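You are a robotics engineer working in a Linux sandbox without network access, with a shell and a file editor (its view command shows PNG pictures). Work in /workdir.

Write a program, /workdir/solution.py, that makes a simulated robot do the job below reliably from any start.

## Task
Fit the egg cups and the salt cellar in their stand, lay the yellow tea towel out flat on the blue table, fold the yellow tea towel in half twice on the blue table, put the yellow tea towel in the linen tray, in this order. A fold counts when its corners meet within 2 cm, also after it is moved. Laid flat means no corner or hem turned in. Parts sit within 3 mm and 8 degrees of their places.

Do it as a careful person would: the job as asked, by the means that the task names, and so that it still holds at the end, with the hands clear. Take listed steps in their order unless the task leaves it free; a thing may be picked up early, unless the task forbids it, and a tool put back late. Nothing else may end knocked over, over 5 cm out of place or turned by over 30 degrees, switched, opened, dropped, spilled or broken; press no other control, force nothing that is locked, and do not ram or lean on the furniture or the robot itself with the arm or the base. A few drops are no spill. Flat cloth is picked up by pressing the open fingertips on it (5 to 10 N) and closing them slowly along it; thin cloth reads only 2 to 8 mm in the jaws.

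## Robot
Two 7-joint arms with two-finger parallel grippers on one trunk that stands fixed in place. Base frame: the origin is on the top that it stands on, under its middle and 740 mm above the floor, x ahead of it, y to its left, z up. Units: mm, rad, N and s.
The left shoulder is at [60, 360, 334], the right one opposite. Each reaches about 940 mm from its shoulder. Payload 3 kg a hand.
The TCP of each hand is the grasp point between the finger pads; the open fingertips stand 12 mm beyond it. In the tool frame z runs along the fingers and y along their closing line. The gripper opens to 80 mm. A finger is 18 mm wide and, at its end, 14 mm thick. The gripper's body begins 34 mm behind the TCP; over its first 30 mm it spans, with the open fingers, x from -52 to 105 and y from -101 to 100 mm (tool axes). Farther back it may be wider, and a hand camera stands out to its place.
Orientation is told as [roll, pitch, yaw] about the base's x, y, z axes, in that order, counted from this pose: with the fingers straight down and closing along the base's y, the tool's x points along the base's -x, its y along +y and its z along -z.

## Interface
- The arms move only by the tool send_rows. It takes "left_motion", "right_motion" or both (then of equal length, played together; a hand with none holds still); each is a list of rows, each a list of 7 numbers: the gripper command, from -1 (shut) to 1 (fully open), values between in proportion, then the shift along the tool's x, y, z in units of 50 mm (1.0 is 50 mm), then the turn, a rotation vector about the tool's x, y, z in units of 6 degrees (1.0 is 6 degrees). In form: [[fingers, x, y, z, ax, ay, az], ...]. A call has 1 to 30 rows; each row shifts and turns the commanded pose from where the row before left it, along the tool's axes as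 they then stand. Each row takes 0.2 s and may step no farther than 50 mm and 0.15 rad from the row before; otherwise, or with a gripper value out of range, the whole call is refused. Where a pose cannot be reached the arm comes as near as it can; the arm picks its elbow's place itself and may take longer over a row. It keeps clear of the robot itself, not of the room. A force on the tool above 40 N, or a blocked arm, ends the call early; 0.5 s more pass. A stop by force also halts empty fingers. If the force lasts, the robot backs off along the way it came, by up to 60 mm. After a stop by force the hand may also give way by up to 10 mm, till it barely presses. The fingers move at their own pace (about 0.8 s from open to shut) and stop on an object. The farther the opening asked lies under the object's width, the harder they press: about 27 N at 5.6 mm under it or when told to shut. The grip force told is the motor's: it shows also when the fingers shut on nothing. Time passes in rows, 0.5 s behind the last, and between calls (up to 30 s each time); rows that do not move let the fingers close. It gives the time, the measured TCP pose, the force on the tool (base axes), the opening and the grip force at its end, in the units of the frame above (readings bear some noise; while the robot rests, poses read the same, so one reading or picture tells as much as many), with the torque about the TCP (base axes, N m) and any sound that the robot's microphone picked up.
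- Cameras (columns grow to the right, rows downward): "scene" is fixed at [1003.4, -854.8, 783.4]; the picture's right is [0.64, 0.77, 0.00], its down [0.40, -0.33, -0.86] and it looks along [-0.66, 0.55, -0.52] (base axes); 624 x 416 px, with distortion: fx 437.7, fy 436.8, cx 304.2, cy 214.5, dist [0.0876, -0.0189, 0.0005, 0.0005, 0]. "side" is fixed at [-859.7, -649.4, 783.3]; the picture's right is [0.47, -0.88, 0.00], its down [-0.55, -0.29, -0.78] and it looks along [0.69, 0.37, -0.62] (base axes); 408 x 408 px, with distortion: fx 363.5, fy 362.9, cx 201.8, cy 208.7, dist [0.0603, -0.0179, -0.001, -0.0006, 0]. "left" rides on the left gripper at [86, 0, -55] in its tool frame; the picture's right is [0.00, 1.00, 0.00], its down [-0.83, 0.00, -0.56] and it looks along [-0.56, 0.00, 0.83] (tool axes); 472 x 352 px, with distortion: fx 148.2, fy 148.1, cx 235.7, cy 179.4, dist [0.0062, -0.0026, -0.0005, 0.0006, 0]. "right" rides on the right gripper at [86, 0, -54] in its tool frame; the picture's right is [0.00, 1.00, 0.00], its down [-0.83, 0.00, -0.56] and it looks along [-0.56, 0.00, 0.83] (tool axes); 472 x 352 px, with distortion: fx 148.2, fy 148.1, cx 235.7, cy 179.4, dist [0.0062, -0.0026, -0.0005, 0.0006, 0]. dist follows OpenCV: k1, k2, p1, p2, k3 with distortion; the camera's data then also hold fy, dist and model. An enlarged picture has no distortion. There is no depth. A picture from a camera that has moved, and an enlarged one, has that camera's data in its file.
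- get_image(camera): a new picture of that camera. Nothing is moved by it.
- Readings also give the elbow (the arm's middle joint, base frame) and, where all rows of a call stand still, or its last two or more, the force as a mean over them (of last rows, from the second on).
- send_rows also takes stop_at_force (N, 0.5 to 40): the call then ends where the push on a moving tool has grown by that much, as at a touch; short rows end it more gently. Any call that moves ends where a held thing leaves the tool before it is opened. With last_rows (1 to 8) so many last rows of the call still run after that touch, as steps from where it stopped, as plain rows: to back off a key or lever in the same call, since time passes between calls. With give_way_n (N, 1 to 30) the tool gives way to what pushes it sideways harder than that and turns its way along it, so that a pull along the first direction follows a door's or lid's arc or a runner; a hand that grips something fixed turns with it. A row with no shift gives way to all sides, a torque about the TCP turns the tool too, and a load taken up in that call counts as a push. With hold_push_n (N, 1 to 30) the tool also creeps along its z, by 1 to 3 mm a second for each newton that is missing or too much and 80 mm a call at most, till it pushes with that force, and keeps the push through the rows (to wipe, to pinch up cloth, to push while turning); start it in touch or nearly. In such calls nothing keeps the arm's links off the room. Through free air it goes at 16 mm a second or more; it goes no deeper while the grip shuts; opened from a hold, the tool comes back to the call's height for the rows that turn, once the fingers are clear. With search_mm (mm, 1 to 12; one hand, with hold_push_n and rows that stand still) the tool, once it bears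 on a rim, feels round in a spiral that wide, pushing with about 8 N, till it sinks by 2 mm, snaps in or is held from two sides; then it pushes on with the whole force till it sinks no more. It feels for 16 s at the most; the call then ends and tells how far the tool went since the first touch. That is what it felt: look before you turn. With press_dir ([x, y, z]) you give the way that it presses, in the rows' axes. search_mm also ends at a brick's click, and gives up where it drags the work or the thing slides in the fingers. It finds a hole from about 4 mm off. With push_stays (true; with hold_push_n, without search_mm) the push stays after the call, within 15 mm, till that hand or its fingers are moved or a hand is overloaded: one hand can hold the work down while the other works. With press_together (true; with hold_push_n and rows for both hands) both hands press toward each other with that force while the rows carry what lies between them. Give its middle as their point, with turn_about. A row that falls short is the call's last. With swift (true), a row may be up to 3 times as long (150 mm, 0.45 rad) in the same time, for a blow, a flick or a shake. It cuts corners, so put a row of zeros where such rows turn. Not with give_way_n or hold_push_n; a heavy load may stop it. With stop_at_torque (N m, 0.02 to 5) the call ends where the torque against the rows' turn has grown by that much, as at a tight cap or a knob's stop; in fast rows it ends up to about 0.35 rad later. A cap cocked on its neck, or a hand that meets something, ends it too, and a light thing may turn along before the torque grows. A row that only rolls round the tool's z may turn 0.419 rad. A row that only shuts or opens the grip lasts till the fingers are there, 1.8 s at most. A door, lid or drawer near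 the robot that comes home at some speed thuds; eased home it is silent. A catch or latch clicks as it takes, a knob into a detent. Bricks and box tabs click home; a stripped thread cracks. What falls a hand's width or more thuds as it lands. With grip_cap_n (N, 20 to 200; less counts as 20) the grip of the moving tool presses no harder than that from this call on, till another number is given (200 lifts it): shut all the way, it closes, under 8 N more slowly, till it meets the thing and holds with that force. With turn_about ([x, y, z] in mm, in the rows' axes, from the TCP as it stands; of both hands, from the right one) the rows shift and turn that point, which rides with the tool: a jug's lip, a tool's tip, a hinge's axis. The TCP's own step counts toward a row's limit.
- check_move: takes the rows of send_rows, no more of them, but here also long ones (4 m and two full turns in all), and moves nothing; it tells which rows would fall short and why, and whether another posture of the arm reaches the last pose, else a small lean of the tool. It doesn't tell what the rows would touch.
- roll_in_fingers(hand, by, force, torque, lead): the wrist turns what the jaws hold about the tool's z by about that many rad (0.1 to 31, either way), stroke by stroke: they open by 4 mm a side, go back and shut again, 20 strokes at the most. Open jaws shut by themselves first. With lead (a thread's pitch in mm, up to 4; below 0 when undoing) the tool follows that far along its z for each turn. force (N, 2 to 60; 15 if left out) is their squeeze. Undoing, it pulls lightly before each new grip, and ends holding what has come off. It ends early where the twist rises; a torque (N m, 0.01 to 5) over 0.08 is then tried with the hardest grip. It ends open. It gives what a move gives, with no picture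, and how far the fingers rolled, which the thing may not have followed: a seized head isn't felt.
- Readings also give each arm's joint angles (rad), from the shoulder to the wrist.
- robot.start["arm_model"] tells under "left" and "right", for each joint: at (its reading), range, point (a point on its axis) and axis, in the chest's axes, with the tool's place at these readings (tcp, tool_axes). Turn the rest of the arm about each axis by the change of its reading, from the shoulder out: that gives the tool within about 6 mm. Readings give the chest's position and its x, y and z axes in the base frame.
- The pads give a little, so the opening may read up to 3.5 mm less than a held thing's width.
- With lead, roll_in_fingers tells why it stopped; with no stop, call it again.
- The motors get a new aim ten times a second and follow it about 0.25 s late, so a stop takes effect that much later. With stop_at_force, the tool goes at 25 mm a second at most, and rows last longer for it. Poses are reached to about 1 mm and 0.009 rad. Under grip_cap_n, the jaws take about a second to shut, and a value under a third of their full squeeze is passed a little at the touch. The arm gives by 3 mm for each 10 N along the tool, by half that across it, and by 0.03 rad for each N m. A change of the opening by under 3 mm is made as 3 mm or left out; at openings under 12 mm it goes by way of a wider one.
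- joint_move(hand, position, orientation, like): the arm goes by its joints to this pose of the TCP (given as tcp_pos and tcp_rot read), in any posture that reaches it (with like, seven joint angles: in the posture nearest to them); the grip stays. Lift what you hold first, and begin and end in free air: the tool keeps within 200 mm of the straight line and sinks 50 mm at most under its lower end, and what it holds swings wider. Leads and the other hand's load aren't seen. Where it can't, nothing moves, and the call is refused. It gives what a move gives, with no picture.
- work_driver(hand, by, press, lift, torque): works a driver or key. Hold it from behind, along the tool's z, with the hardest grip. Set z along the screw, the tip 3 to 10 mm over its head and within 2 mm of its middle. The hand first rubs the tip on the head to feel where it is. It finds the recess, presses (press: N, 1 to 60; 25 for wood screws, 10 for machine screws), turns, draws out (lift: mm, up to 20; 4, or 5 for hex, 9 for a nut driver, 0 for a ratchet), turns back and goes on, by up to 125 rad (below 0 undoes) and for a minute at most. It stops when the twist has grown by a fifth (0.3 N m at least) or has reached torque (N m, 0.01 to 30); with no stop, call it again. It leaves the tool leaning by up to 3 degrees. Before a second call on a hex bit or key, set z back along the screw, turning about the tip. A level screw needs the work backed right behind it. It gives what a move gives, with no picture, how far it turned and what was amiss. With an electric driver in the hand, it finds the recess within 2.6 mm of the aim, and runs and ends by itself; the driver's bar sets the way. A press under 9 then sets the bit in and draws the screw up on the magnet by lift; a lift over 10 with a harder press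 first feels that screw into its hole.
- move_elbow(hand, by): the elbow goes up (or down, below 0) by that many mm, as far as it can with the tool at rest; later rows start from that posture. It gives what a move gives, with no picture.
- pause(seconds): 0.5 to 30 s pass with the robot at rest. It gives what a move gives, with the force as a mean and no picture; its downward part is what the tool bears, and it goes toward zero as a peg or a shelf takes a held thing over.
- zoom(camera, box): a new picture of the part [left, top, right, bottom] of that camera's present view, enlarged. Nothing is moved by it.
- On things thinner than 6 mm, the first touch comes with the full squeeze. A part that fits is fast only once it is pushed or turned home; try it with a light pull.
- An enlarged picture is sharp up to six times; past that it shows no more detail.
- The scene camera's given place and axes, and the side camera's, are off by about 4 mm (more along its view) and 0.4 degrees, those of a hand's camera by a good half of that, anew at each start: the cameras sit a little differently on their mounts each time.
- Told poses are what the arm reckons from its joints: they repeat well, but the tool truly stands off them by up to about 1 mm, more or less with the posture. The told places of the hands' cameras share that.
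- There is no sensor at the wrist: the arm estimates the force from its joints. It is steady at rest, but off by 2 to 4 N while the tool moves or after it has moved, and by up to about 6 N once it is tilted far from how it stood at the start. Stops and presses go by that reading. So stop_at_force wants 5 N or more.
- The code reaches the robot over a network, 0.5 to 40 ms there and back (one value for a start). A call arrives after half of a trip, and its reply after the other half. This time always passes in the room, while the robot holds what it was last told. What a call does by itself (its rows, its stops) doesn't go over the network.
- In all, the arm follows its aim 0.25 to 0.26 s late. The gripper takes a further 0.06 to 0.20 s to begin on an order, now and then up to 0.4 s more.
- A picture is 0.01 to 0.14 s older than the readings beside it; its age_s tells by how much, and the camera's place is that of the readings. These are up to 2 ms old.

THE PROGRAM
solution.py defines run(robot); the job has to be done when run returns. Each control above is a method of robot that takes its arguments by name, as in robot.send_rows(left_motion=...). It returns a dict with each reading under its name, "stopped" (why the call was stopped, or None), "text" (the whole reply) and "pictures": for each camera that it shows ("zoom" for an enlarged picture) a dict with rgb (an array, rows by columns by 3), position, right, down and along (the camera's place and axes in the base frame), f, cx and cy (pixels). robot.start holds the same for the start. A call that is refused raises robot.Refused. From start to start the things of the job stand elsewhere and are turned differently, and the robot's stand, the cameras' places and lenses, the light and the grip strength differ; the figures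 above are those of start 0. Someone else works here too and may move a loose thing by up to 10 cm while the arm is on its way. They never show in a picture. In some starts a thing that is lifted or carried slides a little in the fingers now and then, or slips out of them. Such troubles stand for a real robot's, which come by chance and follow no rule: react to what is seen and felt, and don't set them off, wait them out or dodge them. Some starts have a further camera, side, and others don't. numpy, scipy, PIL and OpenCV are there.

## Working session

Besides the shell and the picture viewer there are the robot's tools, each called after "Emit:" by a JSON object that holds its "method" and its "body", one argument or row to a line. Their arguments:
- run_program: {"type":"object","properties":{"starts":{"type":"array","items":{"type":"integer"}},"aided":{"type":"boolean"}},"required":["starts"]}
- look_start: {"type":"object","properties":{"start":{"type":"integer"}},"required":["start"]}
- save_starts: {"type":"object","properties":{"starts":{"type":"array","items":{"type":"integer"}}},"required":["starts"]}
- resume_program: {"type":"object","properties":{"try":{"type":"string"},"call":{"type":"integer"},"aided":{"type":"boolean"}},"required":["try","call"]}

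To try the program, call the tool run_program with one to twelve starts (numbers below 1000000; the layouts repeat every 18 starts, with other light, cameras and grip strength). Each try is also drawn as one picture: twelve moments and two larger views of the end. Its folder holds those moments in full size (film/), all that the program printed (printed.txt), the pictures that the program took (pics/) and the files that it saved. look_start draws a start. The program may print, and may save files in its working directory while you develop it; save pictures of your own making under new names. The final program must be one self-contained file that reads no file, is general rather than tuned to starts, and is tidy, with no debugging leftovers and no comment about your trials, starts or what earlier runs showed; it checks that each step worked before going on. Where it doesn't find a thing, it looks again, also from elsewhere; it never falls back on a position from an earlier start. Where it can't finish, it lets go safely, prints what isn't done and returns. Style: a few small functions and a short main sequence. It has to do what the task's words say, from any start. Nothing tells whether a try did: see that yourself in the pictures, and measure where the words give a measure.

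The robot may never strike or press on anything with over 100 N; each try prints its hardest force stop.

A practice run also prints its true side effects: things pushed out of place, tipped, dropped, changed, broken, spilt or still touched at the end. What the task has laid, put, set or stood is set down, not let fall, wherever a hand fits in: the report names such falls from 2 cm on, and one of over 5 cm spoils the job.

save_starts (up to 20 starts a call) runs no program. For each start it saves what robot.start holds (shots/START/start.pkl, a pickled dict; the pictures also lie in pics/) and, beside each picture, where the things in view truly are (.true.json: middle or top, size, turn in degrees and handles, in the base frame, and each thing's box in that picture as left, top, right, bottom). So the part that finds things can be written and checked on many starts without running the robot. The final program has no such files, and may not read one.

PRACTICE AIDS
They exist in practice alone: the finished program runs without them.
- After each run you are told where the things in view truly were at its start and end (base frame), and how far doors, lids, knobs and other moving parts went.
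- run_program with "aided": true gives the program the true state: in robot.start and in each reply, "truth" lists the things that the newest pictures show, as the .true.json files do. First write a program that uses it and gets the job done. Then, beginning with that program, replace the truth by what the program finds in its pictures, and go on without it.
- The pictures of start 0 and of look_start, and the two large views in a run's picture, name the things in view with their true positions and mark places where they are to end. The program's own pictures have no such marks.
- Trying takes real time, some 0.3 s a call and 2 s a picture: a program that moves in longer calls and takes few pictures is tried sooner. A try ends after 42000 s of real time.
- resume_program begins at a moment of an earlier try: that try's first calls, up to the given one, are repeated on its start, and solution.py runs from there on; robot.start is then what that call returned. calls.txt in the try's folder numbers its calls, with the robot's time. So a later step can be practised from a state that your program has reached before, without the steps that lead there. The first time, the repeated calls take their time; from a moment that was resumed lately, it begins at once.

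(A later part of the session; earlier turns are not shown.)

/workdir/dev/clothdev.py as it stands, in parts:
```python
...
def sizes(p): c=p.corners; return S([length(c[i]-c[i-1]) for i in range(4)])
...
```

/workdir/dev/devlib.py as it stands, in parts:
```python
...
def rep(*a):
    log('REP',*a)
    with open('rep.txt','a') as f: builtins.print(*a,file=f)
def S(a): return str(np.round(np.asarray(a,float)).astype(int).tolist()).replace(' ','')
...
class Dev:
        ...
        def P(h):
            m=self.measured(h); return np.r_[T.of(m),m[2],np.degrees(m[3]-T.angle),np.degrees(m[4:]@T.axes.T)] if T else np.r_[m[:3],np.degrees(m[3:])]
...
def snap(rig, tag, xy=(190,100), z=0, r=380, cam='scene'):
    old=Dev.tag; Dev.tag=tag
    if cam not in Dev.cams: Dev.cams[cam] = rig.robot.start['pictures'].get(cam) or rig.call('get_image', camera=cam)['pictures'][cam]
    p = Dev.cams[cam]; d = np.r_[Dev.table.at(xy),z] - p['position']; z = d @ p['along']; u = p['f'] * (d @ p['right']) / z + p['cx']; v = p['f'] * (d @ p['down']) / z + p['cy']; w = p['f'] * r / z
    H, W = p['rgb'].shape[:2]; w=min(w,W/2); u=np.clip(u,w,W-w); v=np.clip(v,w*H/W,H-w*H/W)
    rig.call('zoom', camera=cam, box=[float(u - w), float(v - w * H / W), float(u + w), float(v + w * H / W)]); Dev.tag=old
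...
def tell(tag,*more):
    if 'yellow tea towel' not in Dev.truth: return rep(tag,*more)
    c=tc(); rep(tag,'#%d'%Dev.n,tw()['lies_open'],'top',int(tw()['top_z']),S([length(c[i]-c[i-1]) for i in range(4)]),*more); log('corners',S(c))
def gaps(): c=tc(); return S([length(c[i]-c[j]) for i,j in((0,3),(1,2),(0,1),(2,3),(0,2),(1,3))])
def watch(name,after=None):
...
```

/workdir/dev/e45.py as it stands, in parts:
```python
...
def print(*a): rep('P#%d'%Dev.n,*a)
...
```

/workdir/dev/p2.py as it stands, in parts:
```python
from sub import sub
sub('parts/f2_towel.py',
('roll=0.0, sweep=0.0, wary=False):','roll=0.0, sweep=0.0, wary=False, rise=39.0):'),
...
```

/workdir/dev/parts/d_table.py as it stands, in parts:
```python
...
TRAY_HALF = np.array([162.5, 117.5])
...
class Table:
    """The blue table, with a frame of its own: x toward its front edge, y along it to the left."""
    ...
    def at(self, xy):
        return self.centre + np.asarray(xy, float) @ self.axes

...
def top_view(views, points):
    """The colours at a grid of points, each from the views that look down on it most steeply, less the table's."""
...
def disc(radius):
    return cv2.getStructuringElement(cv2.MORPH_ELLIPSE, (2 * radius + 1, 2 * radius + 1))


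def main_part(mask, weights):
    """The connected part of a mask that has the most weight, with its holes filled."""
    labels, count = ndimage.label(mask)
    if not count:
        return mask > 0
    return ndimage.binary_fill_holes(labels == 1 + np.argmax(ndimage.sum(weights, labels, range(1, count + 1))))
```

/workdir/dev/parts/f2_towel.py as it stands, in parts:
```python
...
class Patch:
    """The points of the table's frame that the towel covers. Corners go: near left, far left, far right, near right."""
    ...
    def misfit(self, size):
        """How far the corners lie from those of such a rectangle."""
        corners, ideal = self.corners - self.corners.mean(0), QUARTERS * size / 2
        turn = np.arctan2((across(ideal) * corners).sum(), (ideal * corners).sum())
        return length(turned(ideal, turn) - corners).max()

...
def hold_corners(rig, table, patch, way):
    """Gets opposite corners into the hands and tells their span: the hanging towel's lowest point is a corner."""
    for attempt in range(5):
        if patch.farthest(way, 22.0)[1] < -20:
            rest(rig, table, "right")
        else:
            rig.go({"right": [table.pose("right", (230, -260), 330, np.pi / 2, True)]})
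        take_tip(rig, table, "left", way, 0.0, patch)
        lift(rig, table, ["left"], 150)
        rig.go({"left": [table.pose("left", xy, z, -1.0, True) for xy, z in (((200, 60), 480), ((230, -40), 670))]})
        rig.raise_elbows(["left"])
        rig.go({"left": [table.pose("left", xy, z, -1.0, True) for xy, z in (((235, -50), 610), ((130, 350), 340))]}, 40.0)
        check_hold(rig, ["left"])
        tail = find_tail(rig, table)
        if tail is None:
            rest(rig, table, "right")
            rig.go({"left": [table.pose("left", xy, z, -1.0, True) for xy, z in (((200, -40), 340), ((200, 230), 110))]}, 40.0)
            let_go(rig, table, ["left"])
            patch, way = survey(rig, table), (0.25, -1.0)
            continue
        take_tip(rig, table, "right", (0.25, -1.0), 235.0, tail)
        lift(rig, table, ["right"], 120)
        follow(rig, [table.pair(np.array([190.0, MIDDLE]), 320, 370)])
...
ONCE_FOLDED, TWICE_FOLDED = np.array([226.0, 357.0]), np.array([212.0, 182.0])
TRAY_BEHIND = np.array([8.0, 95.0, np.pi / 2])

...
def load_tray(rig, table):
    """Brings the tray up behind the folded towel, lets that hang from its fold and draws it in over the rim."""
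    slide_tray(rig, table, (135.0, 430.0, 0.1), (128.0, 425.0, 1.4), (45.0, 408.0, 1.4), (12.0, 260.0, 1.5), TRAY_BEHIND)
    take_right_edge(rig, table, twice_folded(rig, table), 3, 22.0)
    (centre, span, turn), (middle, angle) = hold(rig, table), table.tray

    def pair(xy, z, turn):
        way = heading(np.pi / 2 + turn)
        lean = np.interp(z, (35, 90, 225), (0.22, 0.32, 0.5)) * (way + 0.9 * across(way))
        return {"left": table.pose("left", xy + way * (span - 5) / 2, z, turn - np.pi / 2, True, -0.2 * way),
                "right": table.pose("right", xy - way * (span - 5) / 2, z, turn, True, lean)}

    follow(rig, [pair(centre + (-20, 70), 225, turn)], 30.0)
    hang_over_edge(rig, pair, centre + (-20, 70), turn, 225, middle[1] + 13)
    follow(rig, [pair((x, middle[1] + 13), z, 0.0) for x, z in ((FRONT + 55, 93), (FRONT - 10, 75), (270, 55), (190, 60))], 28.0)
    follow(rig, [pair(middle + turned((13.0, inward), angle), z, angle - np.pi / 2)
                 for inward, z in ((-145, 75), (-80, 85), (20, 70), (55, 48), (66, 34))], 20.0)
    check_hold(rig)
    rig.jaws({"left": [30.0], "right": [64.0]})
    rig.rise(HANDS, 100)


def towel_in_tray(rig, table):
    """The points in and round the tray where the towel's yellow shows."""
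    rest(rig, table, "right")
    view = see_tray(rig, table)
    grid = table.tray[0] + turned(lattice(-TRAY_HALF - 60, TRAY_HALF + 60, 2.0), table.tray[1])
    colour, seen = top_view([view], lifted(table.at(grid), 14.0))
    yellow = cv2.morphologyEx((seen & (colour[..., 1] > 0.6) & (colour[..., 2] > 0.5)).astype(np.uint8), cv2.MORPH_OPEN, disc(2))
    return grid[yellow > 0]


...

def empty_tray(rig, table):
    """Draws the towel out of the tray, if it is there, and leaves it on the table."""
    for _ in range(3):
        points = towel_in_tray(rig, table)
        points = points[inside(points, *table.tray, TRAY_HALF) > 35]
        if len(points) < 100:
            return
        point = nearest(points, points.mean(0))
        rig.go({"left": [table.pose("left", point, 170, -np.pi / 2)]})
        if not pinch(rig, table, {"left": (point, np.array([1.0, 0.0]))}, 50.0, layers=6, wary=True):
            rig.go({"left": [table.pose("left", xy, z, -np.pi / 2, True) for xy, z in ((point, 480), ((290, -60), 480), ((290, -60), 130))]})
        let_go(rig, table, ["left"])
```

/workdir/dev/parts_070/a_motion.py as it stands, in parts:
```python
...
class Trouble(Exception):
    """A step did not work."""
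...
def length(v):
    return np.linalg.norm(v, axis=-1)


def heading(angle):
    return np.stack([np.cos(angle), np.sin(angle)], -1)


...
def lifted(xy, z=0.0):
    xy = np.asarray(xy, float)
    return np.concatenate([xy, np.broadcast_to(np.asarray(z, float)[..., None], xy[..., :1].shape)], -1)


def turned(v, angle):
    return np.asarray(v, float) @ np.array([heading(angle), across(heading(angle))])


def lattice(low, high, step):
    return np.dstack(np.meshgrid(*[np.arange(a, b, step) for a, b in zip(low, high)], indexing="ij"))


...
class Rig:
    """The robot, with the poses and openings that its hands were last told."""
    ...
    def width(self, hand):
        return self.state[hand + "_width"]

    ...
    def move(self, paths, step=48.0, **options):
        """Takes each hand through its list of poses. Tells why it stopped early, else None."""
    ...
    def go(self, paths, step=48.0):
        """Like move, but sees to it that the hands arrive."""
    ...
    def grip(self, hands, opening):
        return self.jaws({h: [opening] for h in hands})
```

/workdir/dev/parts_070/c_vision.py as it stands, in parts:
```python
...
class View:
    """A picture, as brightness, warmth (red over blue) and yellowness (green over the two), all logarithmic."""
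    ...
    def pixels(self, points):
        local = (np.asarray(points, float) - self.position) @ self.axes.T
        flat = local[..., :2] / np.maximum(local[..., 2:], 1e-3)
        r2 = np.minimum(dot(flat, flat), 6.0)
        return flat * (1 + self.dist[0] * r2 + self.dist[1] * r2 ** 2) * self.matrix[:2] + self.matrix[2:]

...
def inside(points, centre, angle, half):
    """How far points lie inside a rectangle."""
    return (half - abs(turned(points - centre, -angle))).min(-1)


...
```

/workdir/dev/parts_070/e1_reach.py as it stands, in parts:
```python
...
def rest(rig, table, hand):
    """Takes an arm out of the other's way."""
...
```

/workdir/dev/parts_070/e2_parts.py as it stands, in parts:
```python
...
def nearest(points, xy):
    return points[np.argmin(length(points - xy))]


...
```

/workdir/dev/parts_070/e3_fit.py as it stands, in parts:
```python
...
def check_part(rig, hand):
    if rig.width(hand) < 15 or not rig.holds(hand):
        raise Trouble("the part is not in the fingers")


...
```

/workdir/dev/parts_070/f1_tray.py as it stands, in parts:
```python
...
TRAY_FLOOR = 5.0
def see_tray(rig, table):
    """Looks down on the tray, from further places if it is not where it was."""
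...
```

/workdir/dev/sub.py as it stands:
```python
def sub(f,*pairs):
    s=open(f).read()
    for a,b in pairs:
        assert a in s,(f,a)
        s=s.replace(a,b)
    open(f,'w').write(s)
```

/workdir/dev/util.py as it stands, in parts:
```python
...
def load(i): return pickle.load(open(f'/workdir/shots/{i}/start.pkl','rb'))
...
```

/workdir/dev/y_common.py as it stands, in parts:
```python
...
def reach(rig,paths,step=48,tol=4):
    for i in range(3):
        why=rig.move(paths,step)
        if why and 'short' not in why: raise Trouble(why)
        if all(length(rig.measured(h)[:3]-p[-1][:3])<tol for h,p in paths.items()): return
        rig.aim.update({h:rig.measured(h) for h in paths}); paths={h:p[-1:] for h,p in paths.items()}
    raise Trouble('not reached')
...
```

View /workdir/dev/v.png

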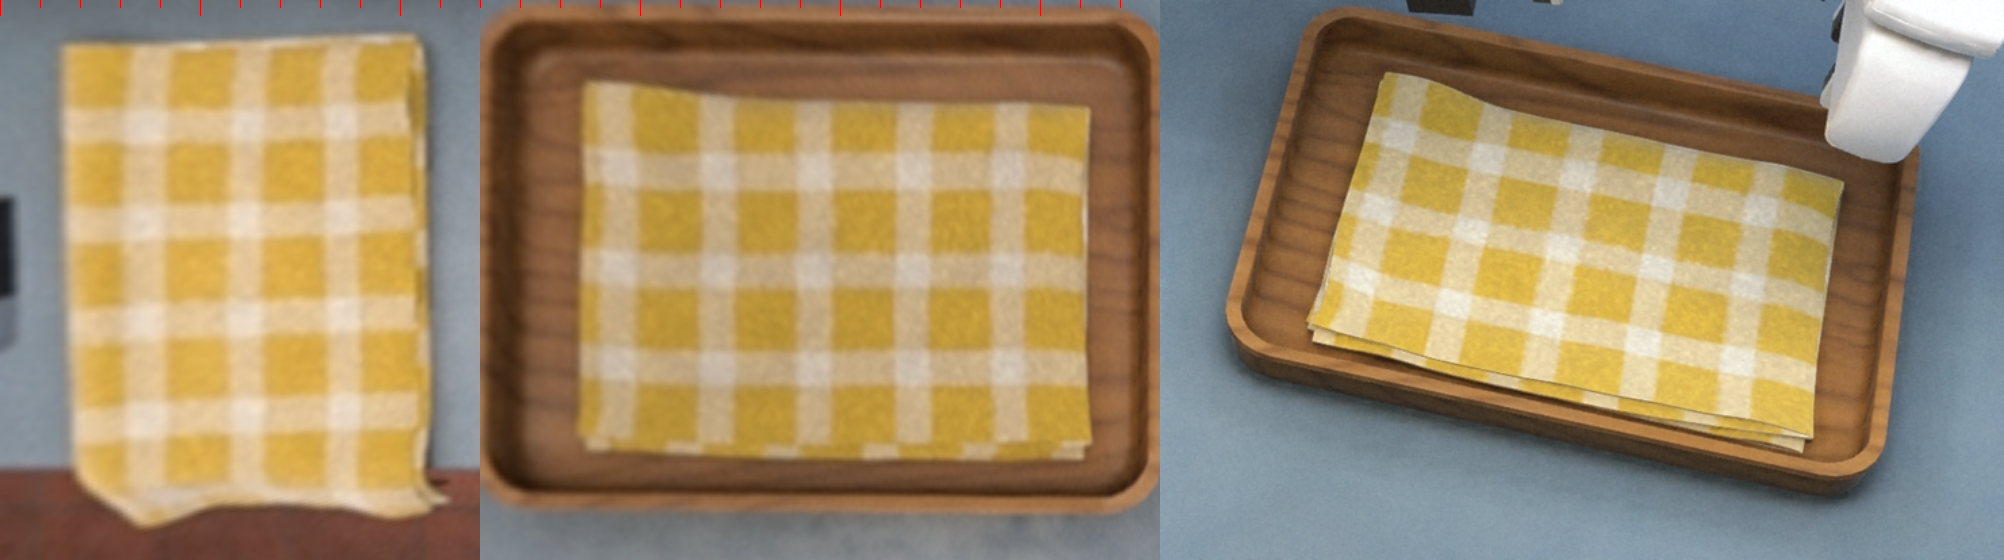

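```bash
cd /workdir/dev; cat parts/e3_fit.py; cat cupdev.py | cut -c1-260
```

```text
# ---------------------------------------------------------------- fitting the parts in their stand

PITCHES = np.array([0.0, 0.2, -0.2, 0.4, -0.4, 0.6, -0.6, 0.8, -0.8, -1.0])
FITTING_PITCHES = 4
NEAREST_HOLE = 160.0
SURVEYS = 16
LYING_GRIP = 43.0
# For taking a part that lies: whether the hand's camera looks toward its top (1) or its foot (-1), and the hand's pitch.
LYING_TAKES = list(itertools.product((1, -1), (0.4, 0.25, 0.0, -0.4, -0.8)))


class Reach:
    """A way for a hand to come down on a point: its pose there, its posture above, and what that costs."""

    def __init__(self, hand, low, joints, cost):
        self.hand, self.low, self.joints, self.cost = hand, low, joints, cost

    def approach(self, rig, table):
        rest(rig, table, OTHER[self.hand])
        if not travel(rig, table, self.hand, self.joints):
            return False
        self.low[3] = wrap(self.low[3], rig.aim[self.hand][3])
        return rig.can({self.hand: [self.low]})


def backed(low):
    """A pose above another, from which the fingers point at it."""
    return shifted(low, dz=80.0) - np.concatenate([85 * axes_of(low)[..., :2, 2], 0 * low[..., 2:]], -1)


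def straight(low):
    return [shifted(low, dz=80.0), low, backed(low)]


def slanting(low):
    return [backed(low), low]


def sideways(low):
    return [low + np.pad(80 * across(heading(low[:, 3])), ((0, 0), (0, 4))), low]


def fan(xy, z, pitches):
    return np.array([[pitched(xy, z, yaw, pitch) for yaw in YAWS] for pitch in pitches])


def reaches(rig, table, hand, rows, things, path=straight, margin=24.0):
    """For each row of poses, the best way for a hand to come to one of them by that kind of path."""
    low = rows.reshape(-1, 6)
    space = Space(table, hand, rest_posture(table, OTHER[hand]), things)
    joints, costs = space.best_postures(np.stack(path(low), 1), margin)
    costs = costs + np.nan_to_num(abs(joints[:, 6] - joints_of(rig, hand)[6])) + 15 * length(low[:, 4:])
    best = costs.reshape(len(rows), -1).argmin(1) + np.arange(len(rows)) * rows.shape[1]
    return [Reach(hand, low[k], joints[k], costs[k]) for k in best]


def come_to(rig, table, rows, things, path=straight):
    """Brings whichever hand is fittest to the beginning of a reach, and tells that; or None."""
    options = sorted((r for hand in HANDS for r in reaches(rig, table, hand, rows, things, path)), key=lambda r: r.cost)
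    return next((r for r in options if r.cost < 160 and r.approach(rig, table)), None)


def free_spot(table, setting, part):
    """A bare place on the table that both hands reach with ease."""
    grid = lattice((100, -200), (320, 200), 10.0).reshape(-1, 2)
    others = [p.xy for p in setting.others(part)] + [*holes_of(setting.stand, CUP)]
    room = np.minimum(length(grid[:, None] - table.of(others)).min(1), 30 - inside(grid, *table.tray, TRAY_HALF))
    return table.at(grid[np.argmin(length(grid - [200, -50]) + 5 * np.maximum(0, 130 - room))])


def standing_moves(rig, table, setting, part, hole):
    """Ways to take a part and bring it to a hole or, if that is too awkward, to a free spot; each with its cost."""
    kind, things, spot = part.kind, setting.things(part), free_spot(table, setting, part)
    for hand in HANDS:
        idle = 8 * (length(joints_of(rig, hand) - rest_posture(table, hand)) < 0.2)
        takes = reaches(rig, table, hand, fan(part.xy, part.floor + kind.grip, PITCHES), things, slanting)
        if hole is not None:
            puts = reaches(rig, table, hand, fan(hole, HOLE_FLOOR + kind.grip, PITCHES[:FITTING_PITCHES]), things)
            yield from ((take.cost + put.cost + idle, take, put, True) for take, put in zip(takes, puts))
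        if length(spot - part.xy) > 40:
            puts = reaches(rig, table, hand, fan(spot, kind.grip, PITCHES), things)
            yield from ((take.cost + put.cost + idle + 40, take, put, False) for take, put in zip(takes, puts))


def slab(centre, angle, half, top):
    """Balls that cover the top of a low, rectangular thing."""
    return lifted(lifted(centre + turned(lattice(12 - half, half, 27.0).reshape(-1, 2), angle), top - 18), 19.0)


def fallen_moves(rig, table, setting, part):
    """Ways to take a part that lies and to stand it on a free spot or, if that is too awkward, to lay it there."""
    (*xy, z), (turn, rise), spot = part.along(LYING_GRIP), part.lie[3:], free_spot(table, setting, part)
    things = setting.things(part) + [slab(*setting.stand, STAND.half, STAND_TOP),
                                     slab(table.at(table.tray[0]), table.tray[1] + table.angle, TRAY_HALF, 30.0)]
    rows = np.array([[pitched(xy, max(z, 17.0), turn + np.pi * (side < 0), pitch)] for side, pitch in LYING_TAKES])
    for hand in HANDS:
        takes = reaches(rig, table, hand, rows, things, slanting, 10.0)
        for final_rise, height, detour in ((1.47, LYING_GRIP, 0), (part.kind.lying_rise, 22.0, 60)):
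            pitches = [pitch + side * (final_rise - rise) for side, pitch in LYING_TAKES]
            puts = reaches(rig, table, hand, fan(spot, height, pitches), things, straight, 10.0)
            yield from ((take.cost + put.cost + detour, take, put, False) for take, put in zip(takes, puts))


def look_closely(rig, hand, part, reach):
    """Where a part stands, if it is still within that reach of where it was seen."""
    view = look(rig, hand, square(part.xy, reach + 45, 30))
    found = part.kind.find([view], lattice(part.xy - reach, part.xy + reach, 0.6), part.floor)
    if not found:
        raise Trouble(f"{part.kind.name} is no longer where it was")
    return found[0]


def take_part(rig, part, reach):
    hand, low, high = reach.hand, reach.low, rig.aim[reach.hand]
    if part.lie is None:
        low[:2] = part.xy = look_closely(rig, hand, part, 28.0)
    rig.opening[hand] = part.kind.opening
    rig.go({hand: [shifted(low, *(-45 * axes_of(low)[:, 2]))]}, step=16.0)
    if rig.move({hand: [low]}, stop_at_force=10.0):
        raise Trouble(f"the fingers met something on their way to {part.kind.name}")
    rig.grip([hand], 0.0)
    rig.go({hand: [shifted(low, dz=14), high]}, step=24.0)
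    check_part(rig, hand)


def check_part(rig, hand):
    if rig.width(hand) < 15 or not rig.holds(hand):
        raise Trouble("the part is not in the fingers")


def release_part(rig, hand, kind):
    """Opens the fingers and takes them up along their own line."""
    low = rig.aim[hand] = rig.measured(hand)
    rig.grip([hand], min(rig.width(hand) + 12, kind.opening))
    rig.go({hand: [shifted(low, dz=24), backed(low)]}, step=24.0)


def set_down(rig, hand, kind, low):
    """Lowers a part till it stands on whatever is under it."""
    rig.move({hand: [shifted(low, dz=14)]}, step=24.0, stop_at_force=12.0)
    rig.move({hand: [shifted(low, dz=-6)]}, step=3.0, stop_at_force=6.0)
    release_part(rig, hand, kind)


def refit_stand(rig, hand, setting):
    view = look(rig, hand, square(setting.stand[0], 90, STAND_TOP))
    centre, angle, plain = STAND.fit([view], *setting.stand)
    if plain < 0.25 or length(centre - setting.stand[0]) > 18:
        raise Trouble("the stand is no longer where it was")
    setting.stand = centre, angle
    return view


def seat_part(rig, setting, kind, reach):
    """Brings the foot of the part over its hole, by seeing the two together, and lowers it in."""
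    hand, low, hang = reach.hand, reach.low, kind.grip
    view = refit_stand(rig, hand, setting)
    hole = round_edge(view, nearest(holes_of(setting.stand, kind), low[:2]), 6.0, STAND_TOP, kind.hole, 2.2, [-1.0, 0.0, 0.0])
    tcp = rig.measured(hand)
    offset = round_edge(look(rig, hand, square(tcp[:2], 30, tcp[2] - hang)), tcp[:2], 8.0, tcp[2] - hang, kind.foot, 1.3) - tcp[:2]
    for attempt in range(4):
        rig.go({hand: [np.r_[hole - offset, STAND_TOP + hang + 10, low[3:]]]}, step=20.0)
        check_part(rig, hand)
        hole = round_edge(look(rig, hand, square(hole, 30, STAND_TOP)), hole, 3.0, STAND_TOP, kind.hole, 1.2, [-1.0, 0.0, 0.0])
        aim = np.r_[hole - offset + 1.2 * (attempt > 0) * heading(low[3] + 2.1 * attempt), STAND_TOP + hang + 3, low[3:]]
        rig.go({hand: [aim]}, step=4.0)
        rig.aim[hand] = rig.measured(hand)
        rig.move({hand: [aim, shifted(aim, dz=HOLE_FLOOR - STAND_TOP - 3.5)]}, step=2.0, stop_at_force=6.0)
        sunk = rig.measured(hand)[2] - hang < HOLE_FLOOR + 3
        if sunk:
            break
    release_part(rig, hand, kind)
    refit_stand(rig, hand, setting)
    part = Part(kind, nearest(holes_of(setting.stand, kind), hole), HOLE_FLOOR)
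    seen = part.xy if sunk else look_closely(rig, hand, part, 14.0)
    if length(seen - part.xy) < kind.doubt:
        setting.seated.append(part)
    else:
        setting.loose.insert(0, Part(kind, seen, STAND_TOP - 3))


def move_part(rig, table, setting, part, moves):
    """Carries out the best of such moves that has a free way. Tells whether there was one."""
    for cost, take, put, direct in sorted(moves, key=lambda move: move[0])[:14]:
        space = Space(table, take.hand, rest_posture(table, OTHER[take.hand]))
        if cost < 200 and space.way(take.joints, put.joints) and take.approach(rig, table):
            break
    else:
        return False
    hand, kind = take.hand, part.kind
    take_part(rig, part, take)
    try:
        if not put.approach(rig, table):
            raise Trouble(f"the arm cannot bring {kind.name} to its place")
        check_part(rig, hand)
        if direct:
            setting.loose.remove(part)
            seat_part(rig, setting, kind, put)
            return True
    except Trouble:
        if rig.holds(hand) and take.approach(rig, table):
            set_down(rig, hand, kind, take.low)
        raise
    set_down(rig, hand, kind, put.low)
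    part.xy, part.floor = put.low[:2], 0.0
    return True


def pick_up_fallen(rig, table, setting, part):
    """Sees from two places how a part lies, and takes it to a free spot. Tells whether it could."""
    reach = come_to(rig, table, fan(part.xy, 150.0, (0.0, -0.3, -0.6)), setting.things(), sideways)
    if reach:
        views = [look(rig, reach.hand, square(part.xy, 62, 20))]
        rig.go({reach.hand: [reach.low]})
        views.append(look(rig, reach.hand, square(part.xy, 62, 20)))
        part.lie, plain = part.kind.fit_lying(views, part.lie)
        if plain < 0.3:
            return False
    return move_part(rig, table, setting, part, fallen_moves(rig, table, setting, part))


def ease_stand(rig, table, setting):
    """Draws the stand a little away from an arm's foot, if its holes are too near that for any hand."""
    centre, angle = setting.stand
    foot = nearest(np.array([SHOULDER[h][:2] for h in HANDS]), centre)
    way = unit(centre - foot)
    shift = min(NEAREST_HOLE - length(holes_of(setting.stand, CUP) - foot).min(), 42 - table.eased)
    if shift < 8 or setting.seated:
        return
    for part in setting.loose:
        if inside(part.xy, centre + shift * way, angle, STAND.half) > -(35 if part.kind is CUP else 75):
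            move_part(rig, table, setting, part, standing_moves(rig, table, setting, part, None))
    point = centre + 42 * heading(wrap(angle, angle_of(way), np.pi / 2))
    reach = come_to(rig, table, fan(point, STAND_TOP + 13, [0.0]), setting.things())
    if reach:
        hand = reach.hand
        refit_stand(rig, hand, setting)
        rig.opening[hand] = 0.0
        rig.go({hand: [shifted(reach.low, dz=3)]}, step=16.0)
        rig.press([hand], 3.0)
        rig.move({hand: [shifted(rig.aim[hand], *shift * way)]}, step=4.0)
        drawn = (rig.measured(hand) - reach.low)[:2]
        rig.rise([hand], 110, step=24.0)
        rig.grip([hand], CUP.opening)
        setting.stand, table.eased = (centre + drawn, angle), table.eased + length(drawn)
        refit_stand(rig, hand, setting)


def fit_parts(rig, table, setting):
    """Fits the parts that stand about: the cups first, and beginning with those nearest to the stand."""
    ease_stand(rig, table, setting)
    for _ in range(10):
        parts = sorted(setting.loose, key=lambda p: (-p.floor, p.kind is SALT, length(p.xy - setting.stand[0])))
        if not any(move_part(rig, table, setting, p, standing_moves(rig, table, setting, p, setting.hole_for(p))) for p in parts):
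            return


def fill_stand(rig, table):
    """Works on the parts, and looks at them anew, till all of them sit in their stand."""
    salt_seated = False
    for attempt in range(SURVEYS):
        setting = survey_parts(rig, table, attempt, salt_seated)
        if len(setting.seated) == 5:
            table.stand, table.obstacles = setting.stand, np.vstack([table.obstacles, *setting.things()])
            return
        try:
            if not any(pick_up_fallen(rig, table, setting, part) for part in setting.fallen):
                fit_parts(rig, table, setting)
        except Trouble as trouble:
            print("Looking again, because", trouble)
            for hand in HANDS:
                if rig.aim[hand][2] < 120:
                    release_part(rig, hand, CUP)
        salt_seated = any(p.kind is SALT for p in setting.seated)
    raise Trouble("not all the parts sit in their stand")
def truth_of(kind): return np.array([t['centre'] for t in Dev.truth['banded egg cup' if kind is CUP else 'blue salt cellar']])
def true_stand(): t=Dev.truth['egg cup stand'][0]; return np.array(t['centre'][:2]),np.radians(t['yaw'])
def perr(kind,xy): P=truth_of(kind)[:,:2]; return (nearest(P,xy)-xy)
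def F1(a): return str(np.round(np.asarray(a,float),1).tolist()).replace(' ','')
def w_sp(st,rig,T,*a):
    rep('survey #%d t%d'%(Dev.n,rig.state['t']),st.whole,'stand',S(st.stand[0]-true_stand()[0]),'seated',len(st.seated),*['%s%d'%(('c' if p.kind is CUP else 's')+'L'*(p.lie is not None),length(perr(p.kind,p.xy))) for p in st.loose+st.fallen])
watch('survey_parts',w_sp)
watch('look_closely',lambda r,rig,h,p,reach: log('close',F1(perr(p.kind,r)),F1(r-p.xy)))
watch('take_part',lambda r,rig,p,re: log('took',re.hand,'cost',int(re.cost),'w',rig.width(re.hand)))
watch('round_edge',lambda r,v,g,reach,z,rad,*a: log('edge',rad,F1(r-g),'true',F1(nearest(holes_of(true_stand(),CUP if rad>15 else SALT),r)-r if z==STAND_TOP else perr(CUP if rad>15 else SALT,r))))
watch('refit_stand',lambda r,rig,h,st: log('refit',F1(st.stand[0]-true_stand()[0]),F1(np.degrees(wrap(st.stand[1]-true_stand()[1],0,np.pi/2)))))
def w_seat(r,rig,st,kind,re):
    P=truth_of(kind); k=np.argmin(length(P[:,:2]-re.low[:2])); rep('seat #%d'%Dev.n,re.hand[0],'p%.1f'%length(re.low[4:]),len(st.seated),'off %.0f z%d'%(length(holes_of(true_stand(),kind)-P[k,:2]).min(),P[k,2]))
watch('seat_part',w_seat)
watch('set_down',lambda r,rig,h,kind,low: rep('set_down #%d'%Dev.n,h[0],'p%.1f'%length(low[4:])))
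watch('ease_stand',lambda r,rig,T,st: log("eased",T.eased))
_mp=move_part
def move_part(rig,T,st,part,moves):
    moves=sorted(moves,key=lambda m:m[0]); log('options',[(t.hand[0],round(length(t.low[4:]),1),round(length(p.low[4:]),1),int(min(t.cost,999)),int(min(p.cost,999)),d) for c,t,p,d in moves[:6]])
    r=_mp(rig,T,st,part,moves)
    if not r: rep('no move',S(T.of(part.xy)))
    return r
watch('move_part'); watch('pick_up_fallen')
_fl=Kind.fit_lying
def fit_lying(self,V,g):
    l,s=_fl(self,V,g); t=min(Dev.truth['banded egg cup' if self is CUP else 'blue salt cellar'],key=lambda t:length(t['centre']-l[:3]))
    rep('lie',self.name[-3:],S(Dev.table.of(l)),'%.2f'%s,'err',S(l[:3]-t['centre']),'h%d'%np.degrees(wrap(l[3]-np.radians(t['yaw']+90),0,np.pi)),'rise %d/%d'%(np.degrees(l[4]),90-t['tilt'])); return l,s
Kind.fit_lying=fit_lying
watch('travel',lambda r,*a: r or log('NO WAY'))
def print(*a): rep('P#%d'%Dev.n,*a)
```

```bash
cd /workdir/dev; python3 - <<'EOF'
from sub import sub
s=open('parts/f2_towel.py').read()
old=s[s.index('def towel_in_tray'):s.index('def empty_tray')]
new='''def towel_in_tray(view, table):
    """The towel in and round the tray, in the tray's frame. It is told from the wood by being lighter."""
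    grid = lattice(-TRAY_HALF - 60, TRAY_HALF + 60, 1.5)
    colour, seen = top_view([view], lifted(table.at(table.tray[0] + turned(grid, table.tray[1])), TRAY_FLOOR + 4))
    green, warm = colour[..., 0] + colour[..., 2] / 3, seen & (colour[..., 1] > 0.25)
    yellow = cv2.morphologyEx((warm & (colour[..., 1] > 0.6) & (colour[..., 2] > 0.5)).astype(np.uint8), cv2.MORPH_OPEN, disc(3))
    wood = warm & (inside(grid, 0, 0, TRAY_HALF) > 0) & (cv2.dilate(yellow, disc(10)) == 0)
    light = warm & (green > (np.median(green[yellow > 0]) + np.median(green[wood])) / 2) if yellow.any() else yellow > 0
    cloth = (light.astype(np.uint8) | yellow) & cv2.dilate(yellow, disc(16))
    return Patch(grid, main_part(cv2.morphologyEx(cloth, cv2.MORPH_OPEN, disc(2)), yellow), colour)


def check_tray(rig, table):
    rest(rig, table, "right")
    patch = towel_in_tray(see_tray(rig, table), table)
    if (abs(patch.points) > TRAY_HALF - 3).any() or patch.misfit(IN_TRAY) > 11:
        raise Trouble("the towel does not lie folded within the tray")


'''
sub('parts/f2_towel.py',(old,new),
('''        points = towel_in_tray(rig, table)
        points = points[inside(points, *table.tray, TRAY_HALF) > 35]
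        if len(points) < 100:
            return
        point = nearest(points, points.mean(0))
''','''        rest(rig, table, "right")
        view = see_tray(rig, table)
        try:
            points = towel_in_tray(view, table).points
        except Trouble:
            return
        points = points[(abs(points) < TRAY_HALF - 35).all(1)]
        if len(points) < 100:
            return
        point = table.tray[0] + turned(nearest(points, points.mean(0)), table.tray[1])
'''),
('TRAY_BEHIND = ','IN_TRAY = np.array([255.0, 178.0])\nTRAY_BEHIND = '),
('(55, 48), (66, 34))','(60, 48), (73, 34))'))
EOF
cat > t42.py <<'EOF'
import glob,sys,pickle,re
exec(''.join(open(f).read() for f in sorted(glob.glob('parts/*.py'))))
np.set_printoptions(precision=0,suppress=True,linewidth=200)
ims=[]
for f in sys.argv[1:]:
    f=f[:-4]; p,st,tr=pickle.load(open(f+'.pkl','rb')); im=cv2.imread(f+'.png'); p['rgb']=im[:,:,::-1].copy(); v=View(p,st,'left')
    T=Table((0,0),0); t=tr['linen tray inside'][0]; T.tray=(np.array(t['top'][:2]),np.radians(t['yaw']+90))
    c=np.array(tr['yellow tea towel'][0]['own_corners']); G=length(c[:,None]-c).max()
    try: P=towel_in_tray(v,T)
    except Trouble: print(f[-30:],'none'); continue
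    k=P.corners; print(f[8:],'G%d'%G,'m%.1f'%P.misfit(IN_TRAY),length(k-np.roll(k,1,0)),abs(P.points).max(0),length(P.tips-k))
    g=lattice(-TRAY_HALF-20,TRAY_HALF+20,1.); px=v.pixels(lifted(T.tray[0]+turned(g,T.tray[1]),9)).astype(np.float32); o=cv2.remap(im,px[...,0],px[...,1],cv2.INTER_LINEAR)
    e=(P.edge+TRAY_HALF+20).astype(int); e=e[(e>=0).all(1)&(e<o.shape[:2]).all(1)]; o[e[:,0],e[:,1]]=(0,0,255); ims.append(o)
while len(ims)%6 and len(ims)>6: ims.append(0*ims[0])
cv2.imwrite('v.png',np.vstack([np.hstack(ims[i:i+6]) for i in range(0,len(ims),6)]))
EOF
python3 t42.py ../runs/072*/s19_see*.png ../runs/073*/s09*.png ../runs/075*/s09*.png ../runs/076*/s15*.png ../runs/076*/s09*.png
```

```text
072_start115/s19_see_tray_l G23 m8.0 [178. 243. 180. 246.] [139.  98.] [ 6.  7. 13.  1.]
073_start115/s09_see_tray_l G21 m10.4 [163. 240. 173. 242.] [132.  98.] [ 9.  5. 14.  8.]Traceback (most recent call last):
  File "/workdir/dev/t42.py", line 6, in <module>
    f=f[:-4]; p,st,tr=pickle.load(open(f+'.pkl','rb')); im=cv2.imread(f+'.png'); p['rgb']=im[:,:,::-1].copy(); v=View(p,st,'left')
                                  ~~~~^^^^^^^^^^^^^^^
FileNotFoundError: [Errno 2] No such file or directory: '../runs/075*/s09*.pkl'
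```

View /workdir/dev/v.png

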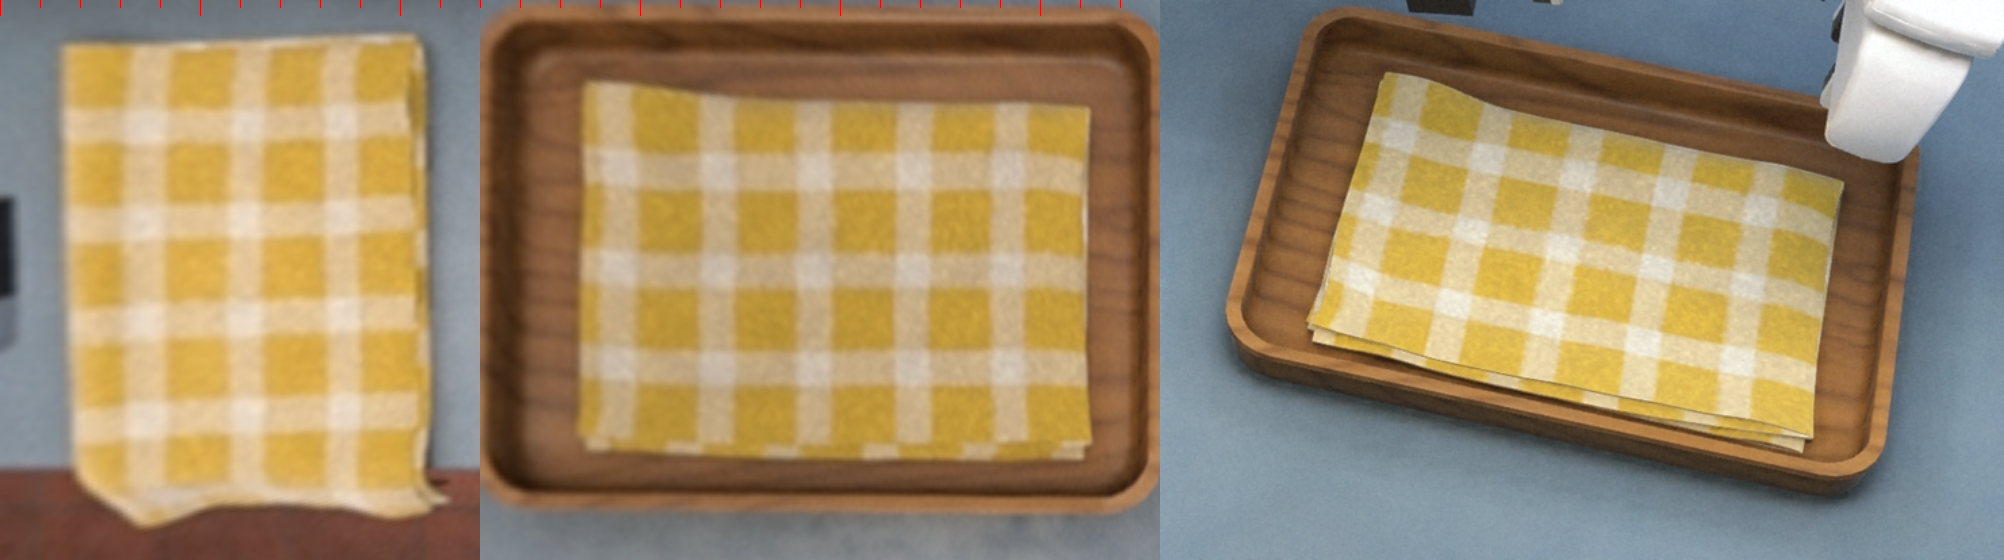

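```bash
cd /workdir/dev; python3 t42.py ../runs/072*/s19_see*.png ../runs/073*/s09*.png ../runs/075*/s*see_tray*.png ../runs/076*/s15*.png ../runs/076*/s09*.png
```

```text
072_start115/s19_see_tray_l G23 m8.0 [178. 243. 180. 246.] [139.  98.] [ 6.  7. 13.  1.]
073_start115/s09_see_tray_l G21 m10.4 [163. 240. 173. 242.] [132.  98.] [ 9.  5. 14.  8.]
075_start115/s08_see_tray_l G34 m13.5 [180. 242. 169. 243.] [127. 100.] [10. 15. 10.  5.]
076_start115/s15_see_tray_l G15 m5.8 [180. 245. 178. 245.] [134.  96.] [6. 2. 2. 2.]
076_start115/s09_see_tray_l G15 m96.6 [ 11. 168.  16. 166.] [120. 178.] [ 7.  3. 15.  0.]
```

View /workdir/dev/v.png

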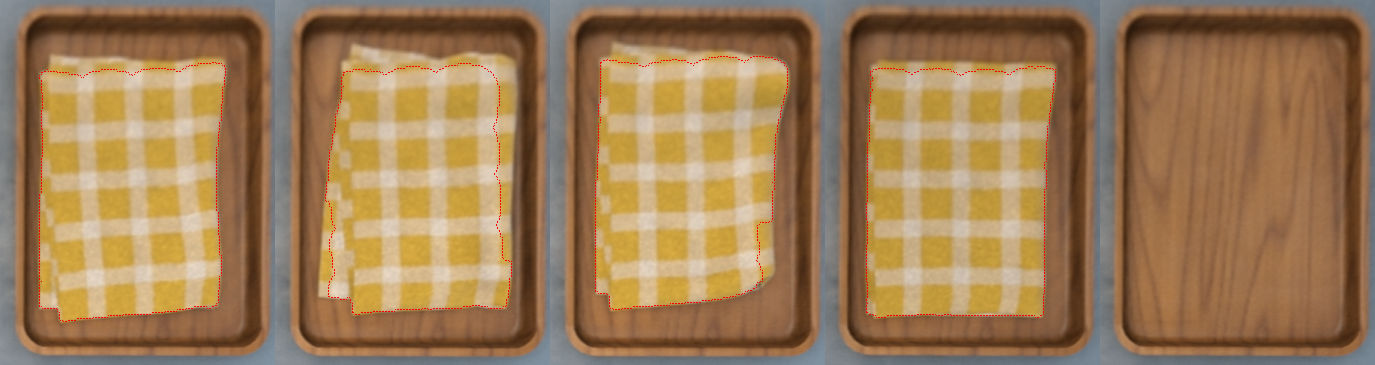

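```bash
cd /workdir/dev; sed -i 's/cv2.dilate(yellow, disc(16))/cv2.dilate(yellow, disc(30))/; s/(cv2.dilate(yellow, disc(10)) == 0)/(cv2.dilate(yellow, disc(12)) == 0)/' parts/f2_towel.py; python3 t42.py ../runs/072*/s19_see*.png ../runs/073*/s09*.png ../runs/075*/s*see_tray*.png ../runs/076*/s15*.png
cat > e30.py <<'EOF'
ROUNDS=4
watch('towel_in_tray',lambda p,v,T: rep('intray',sizes(p),'m%d'%p.misfit(IN_TRAY),S(abs(p.points).max(0))))
watch('empty_tray'); watch('check_tray',lambda r,rig,T: rep('CHECK',max(eval(gaps()))))
_run=run
@guarded
def run(robot):
    _run(robot); rig=Rig(robot); snap(rig,'end',Dev.table.tray[0],0,220); tell('END',gaps(),'t',int(Dev.time))
_dc=Rig.call
def dc(self,name,**k):
    r=_dc(self,name,**k); Dev.time=r.get('t',getattr(Dev,'time',0)); return r
Rig.call=dc
watch('take_right_edge',lambda r,rig,*a: rep('grips',rig.width('left'),rig.width('right')))
EOF
cat > e48.py <<'EOF'
_tp=take_part; Dev.takes=0
def take_part(rig,part,reach):
    _tp(rig,part,reach); Dev.takes+=1
    if START%3==0 and Dev.takes==(2,5,3,4)[START//3%4]:
        h=reach.hand; p=rig.aim[h].copy(); q=p.copy(); q[2]-=35; q[4:]+=0.7*heading(p[3])*(-1 if p[4:]@heading(p[3])>.1 else 1)
        rig.move({h:[q]}); rig.grip([h],75.); rig.go({h:[p]}); rig.grip([h],0.); rep('FORCED DROP',part.kind.name[-3:]); check_part(rig,h)
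EOF
sed -i 's/CAP=950/CAP=1100/' e41.py
./build.sh cupdev.py clothdev.py m1.py; timeout 500 python3 mock.py 3 1 2>&1 | tail -5 | cut -c1-200; ./build.sh cupdev.py clothdev.py trace.py e41.py e30.py e48.py
```

```text
072_start115/s19_see_tray_l G23 m4.0 [179. 251. 180. 261.] [139.  98.] [ 2.  8. 11.  8.]
073_start115/s09_see_tray_l G21 m7.4 [176. 251. 189. 258.] [134. 103.] [14.  5. 12. 10.]
075_start115/s08_see_tray_l G34 m6.6 [181. 246. 177. 258.] [140. 100.] [10. 23. 13. 13.]
076_start115/s15_see_tray_l G15 m1.6 [180. 253. 178. 253.] [134.  96.] [4. 1. 2. 4.]
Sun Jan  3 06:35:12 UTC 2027
tray #179 [49,377,-6]
t 225.2
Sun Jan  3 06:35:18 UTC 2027
```

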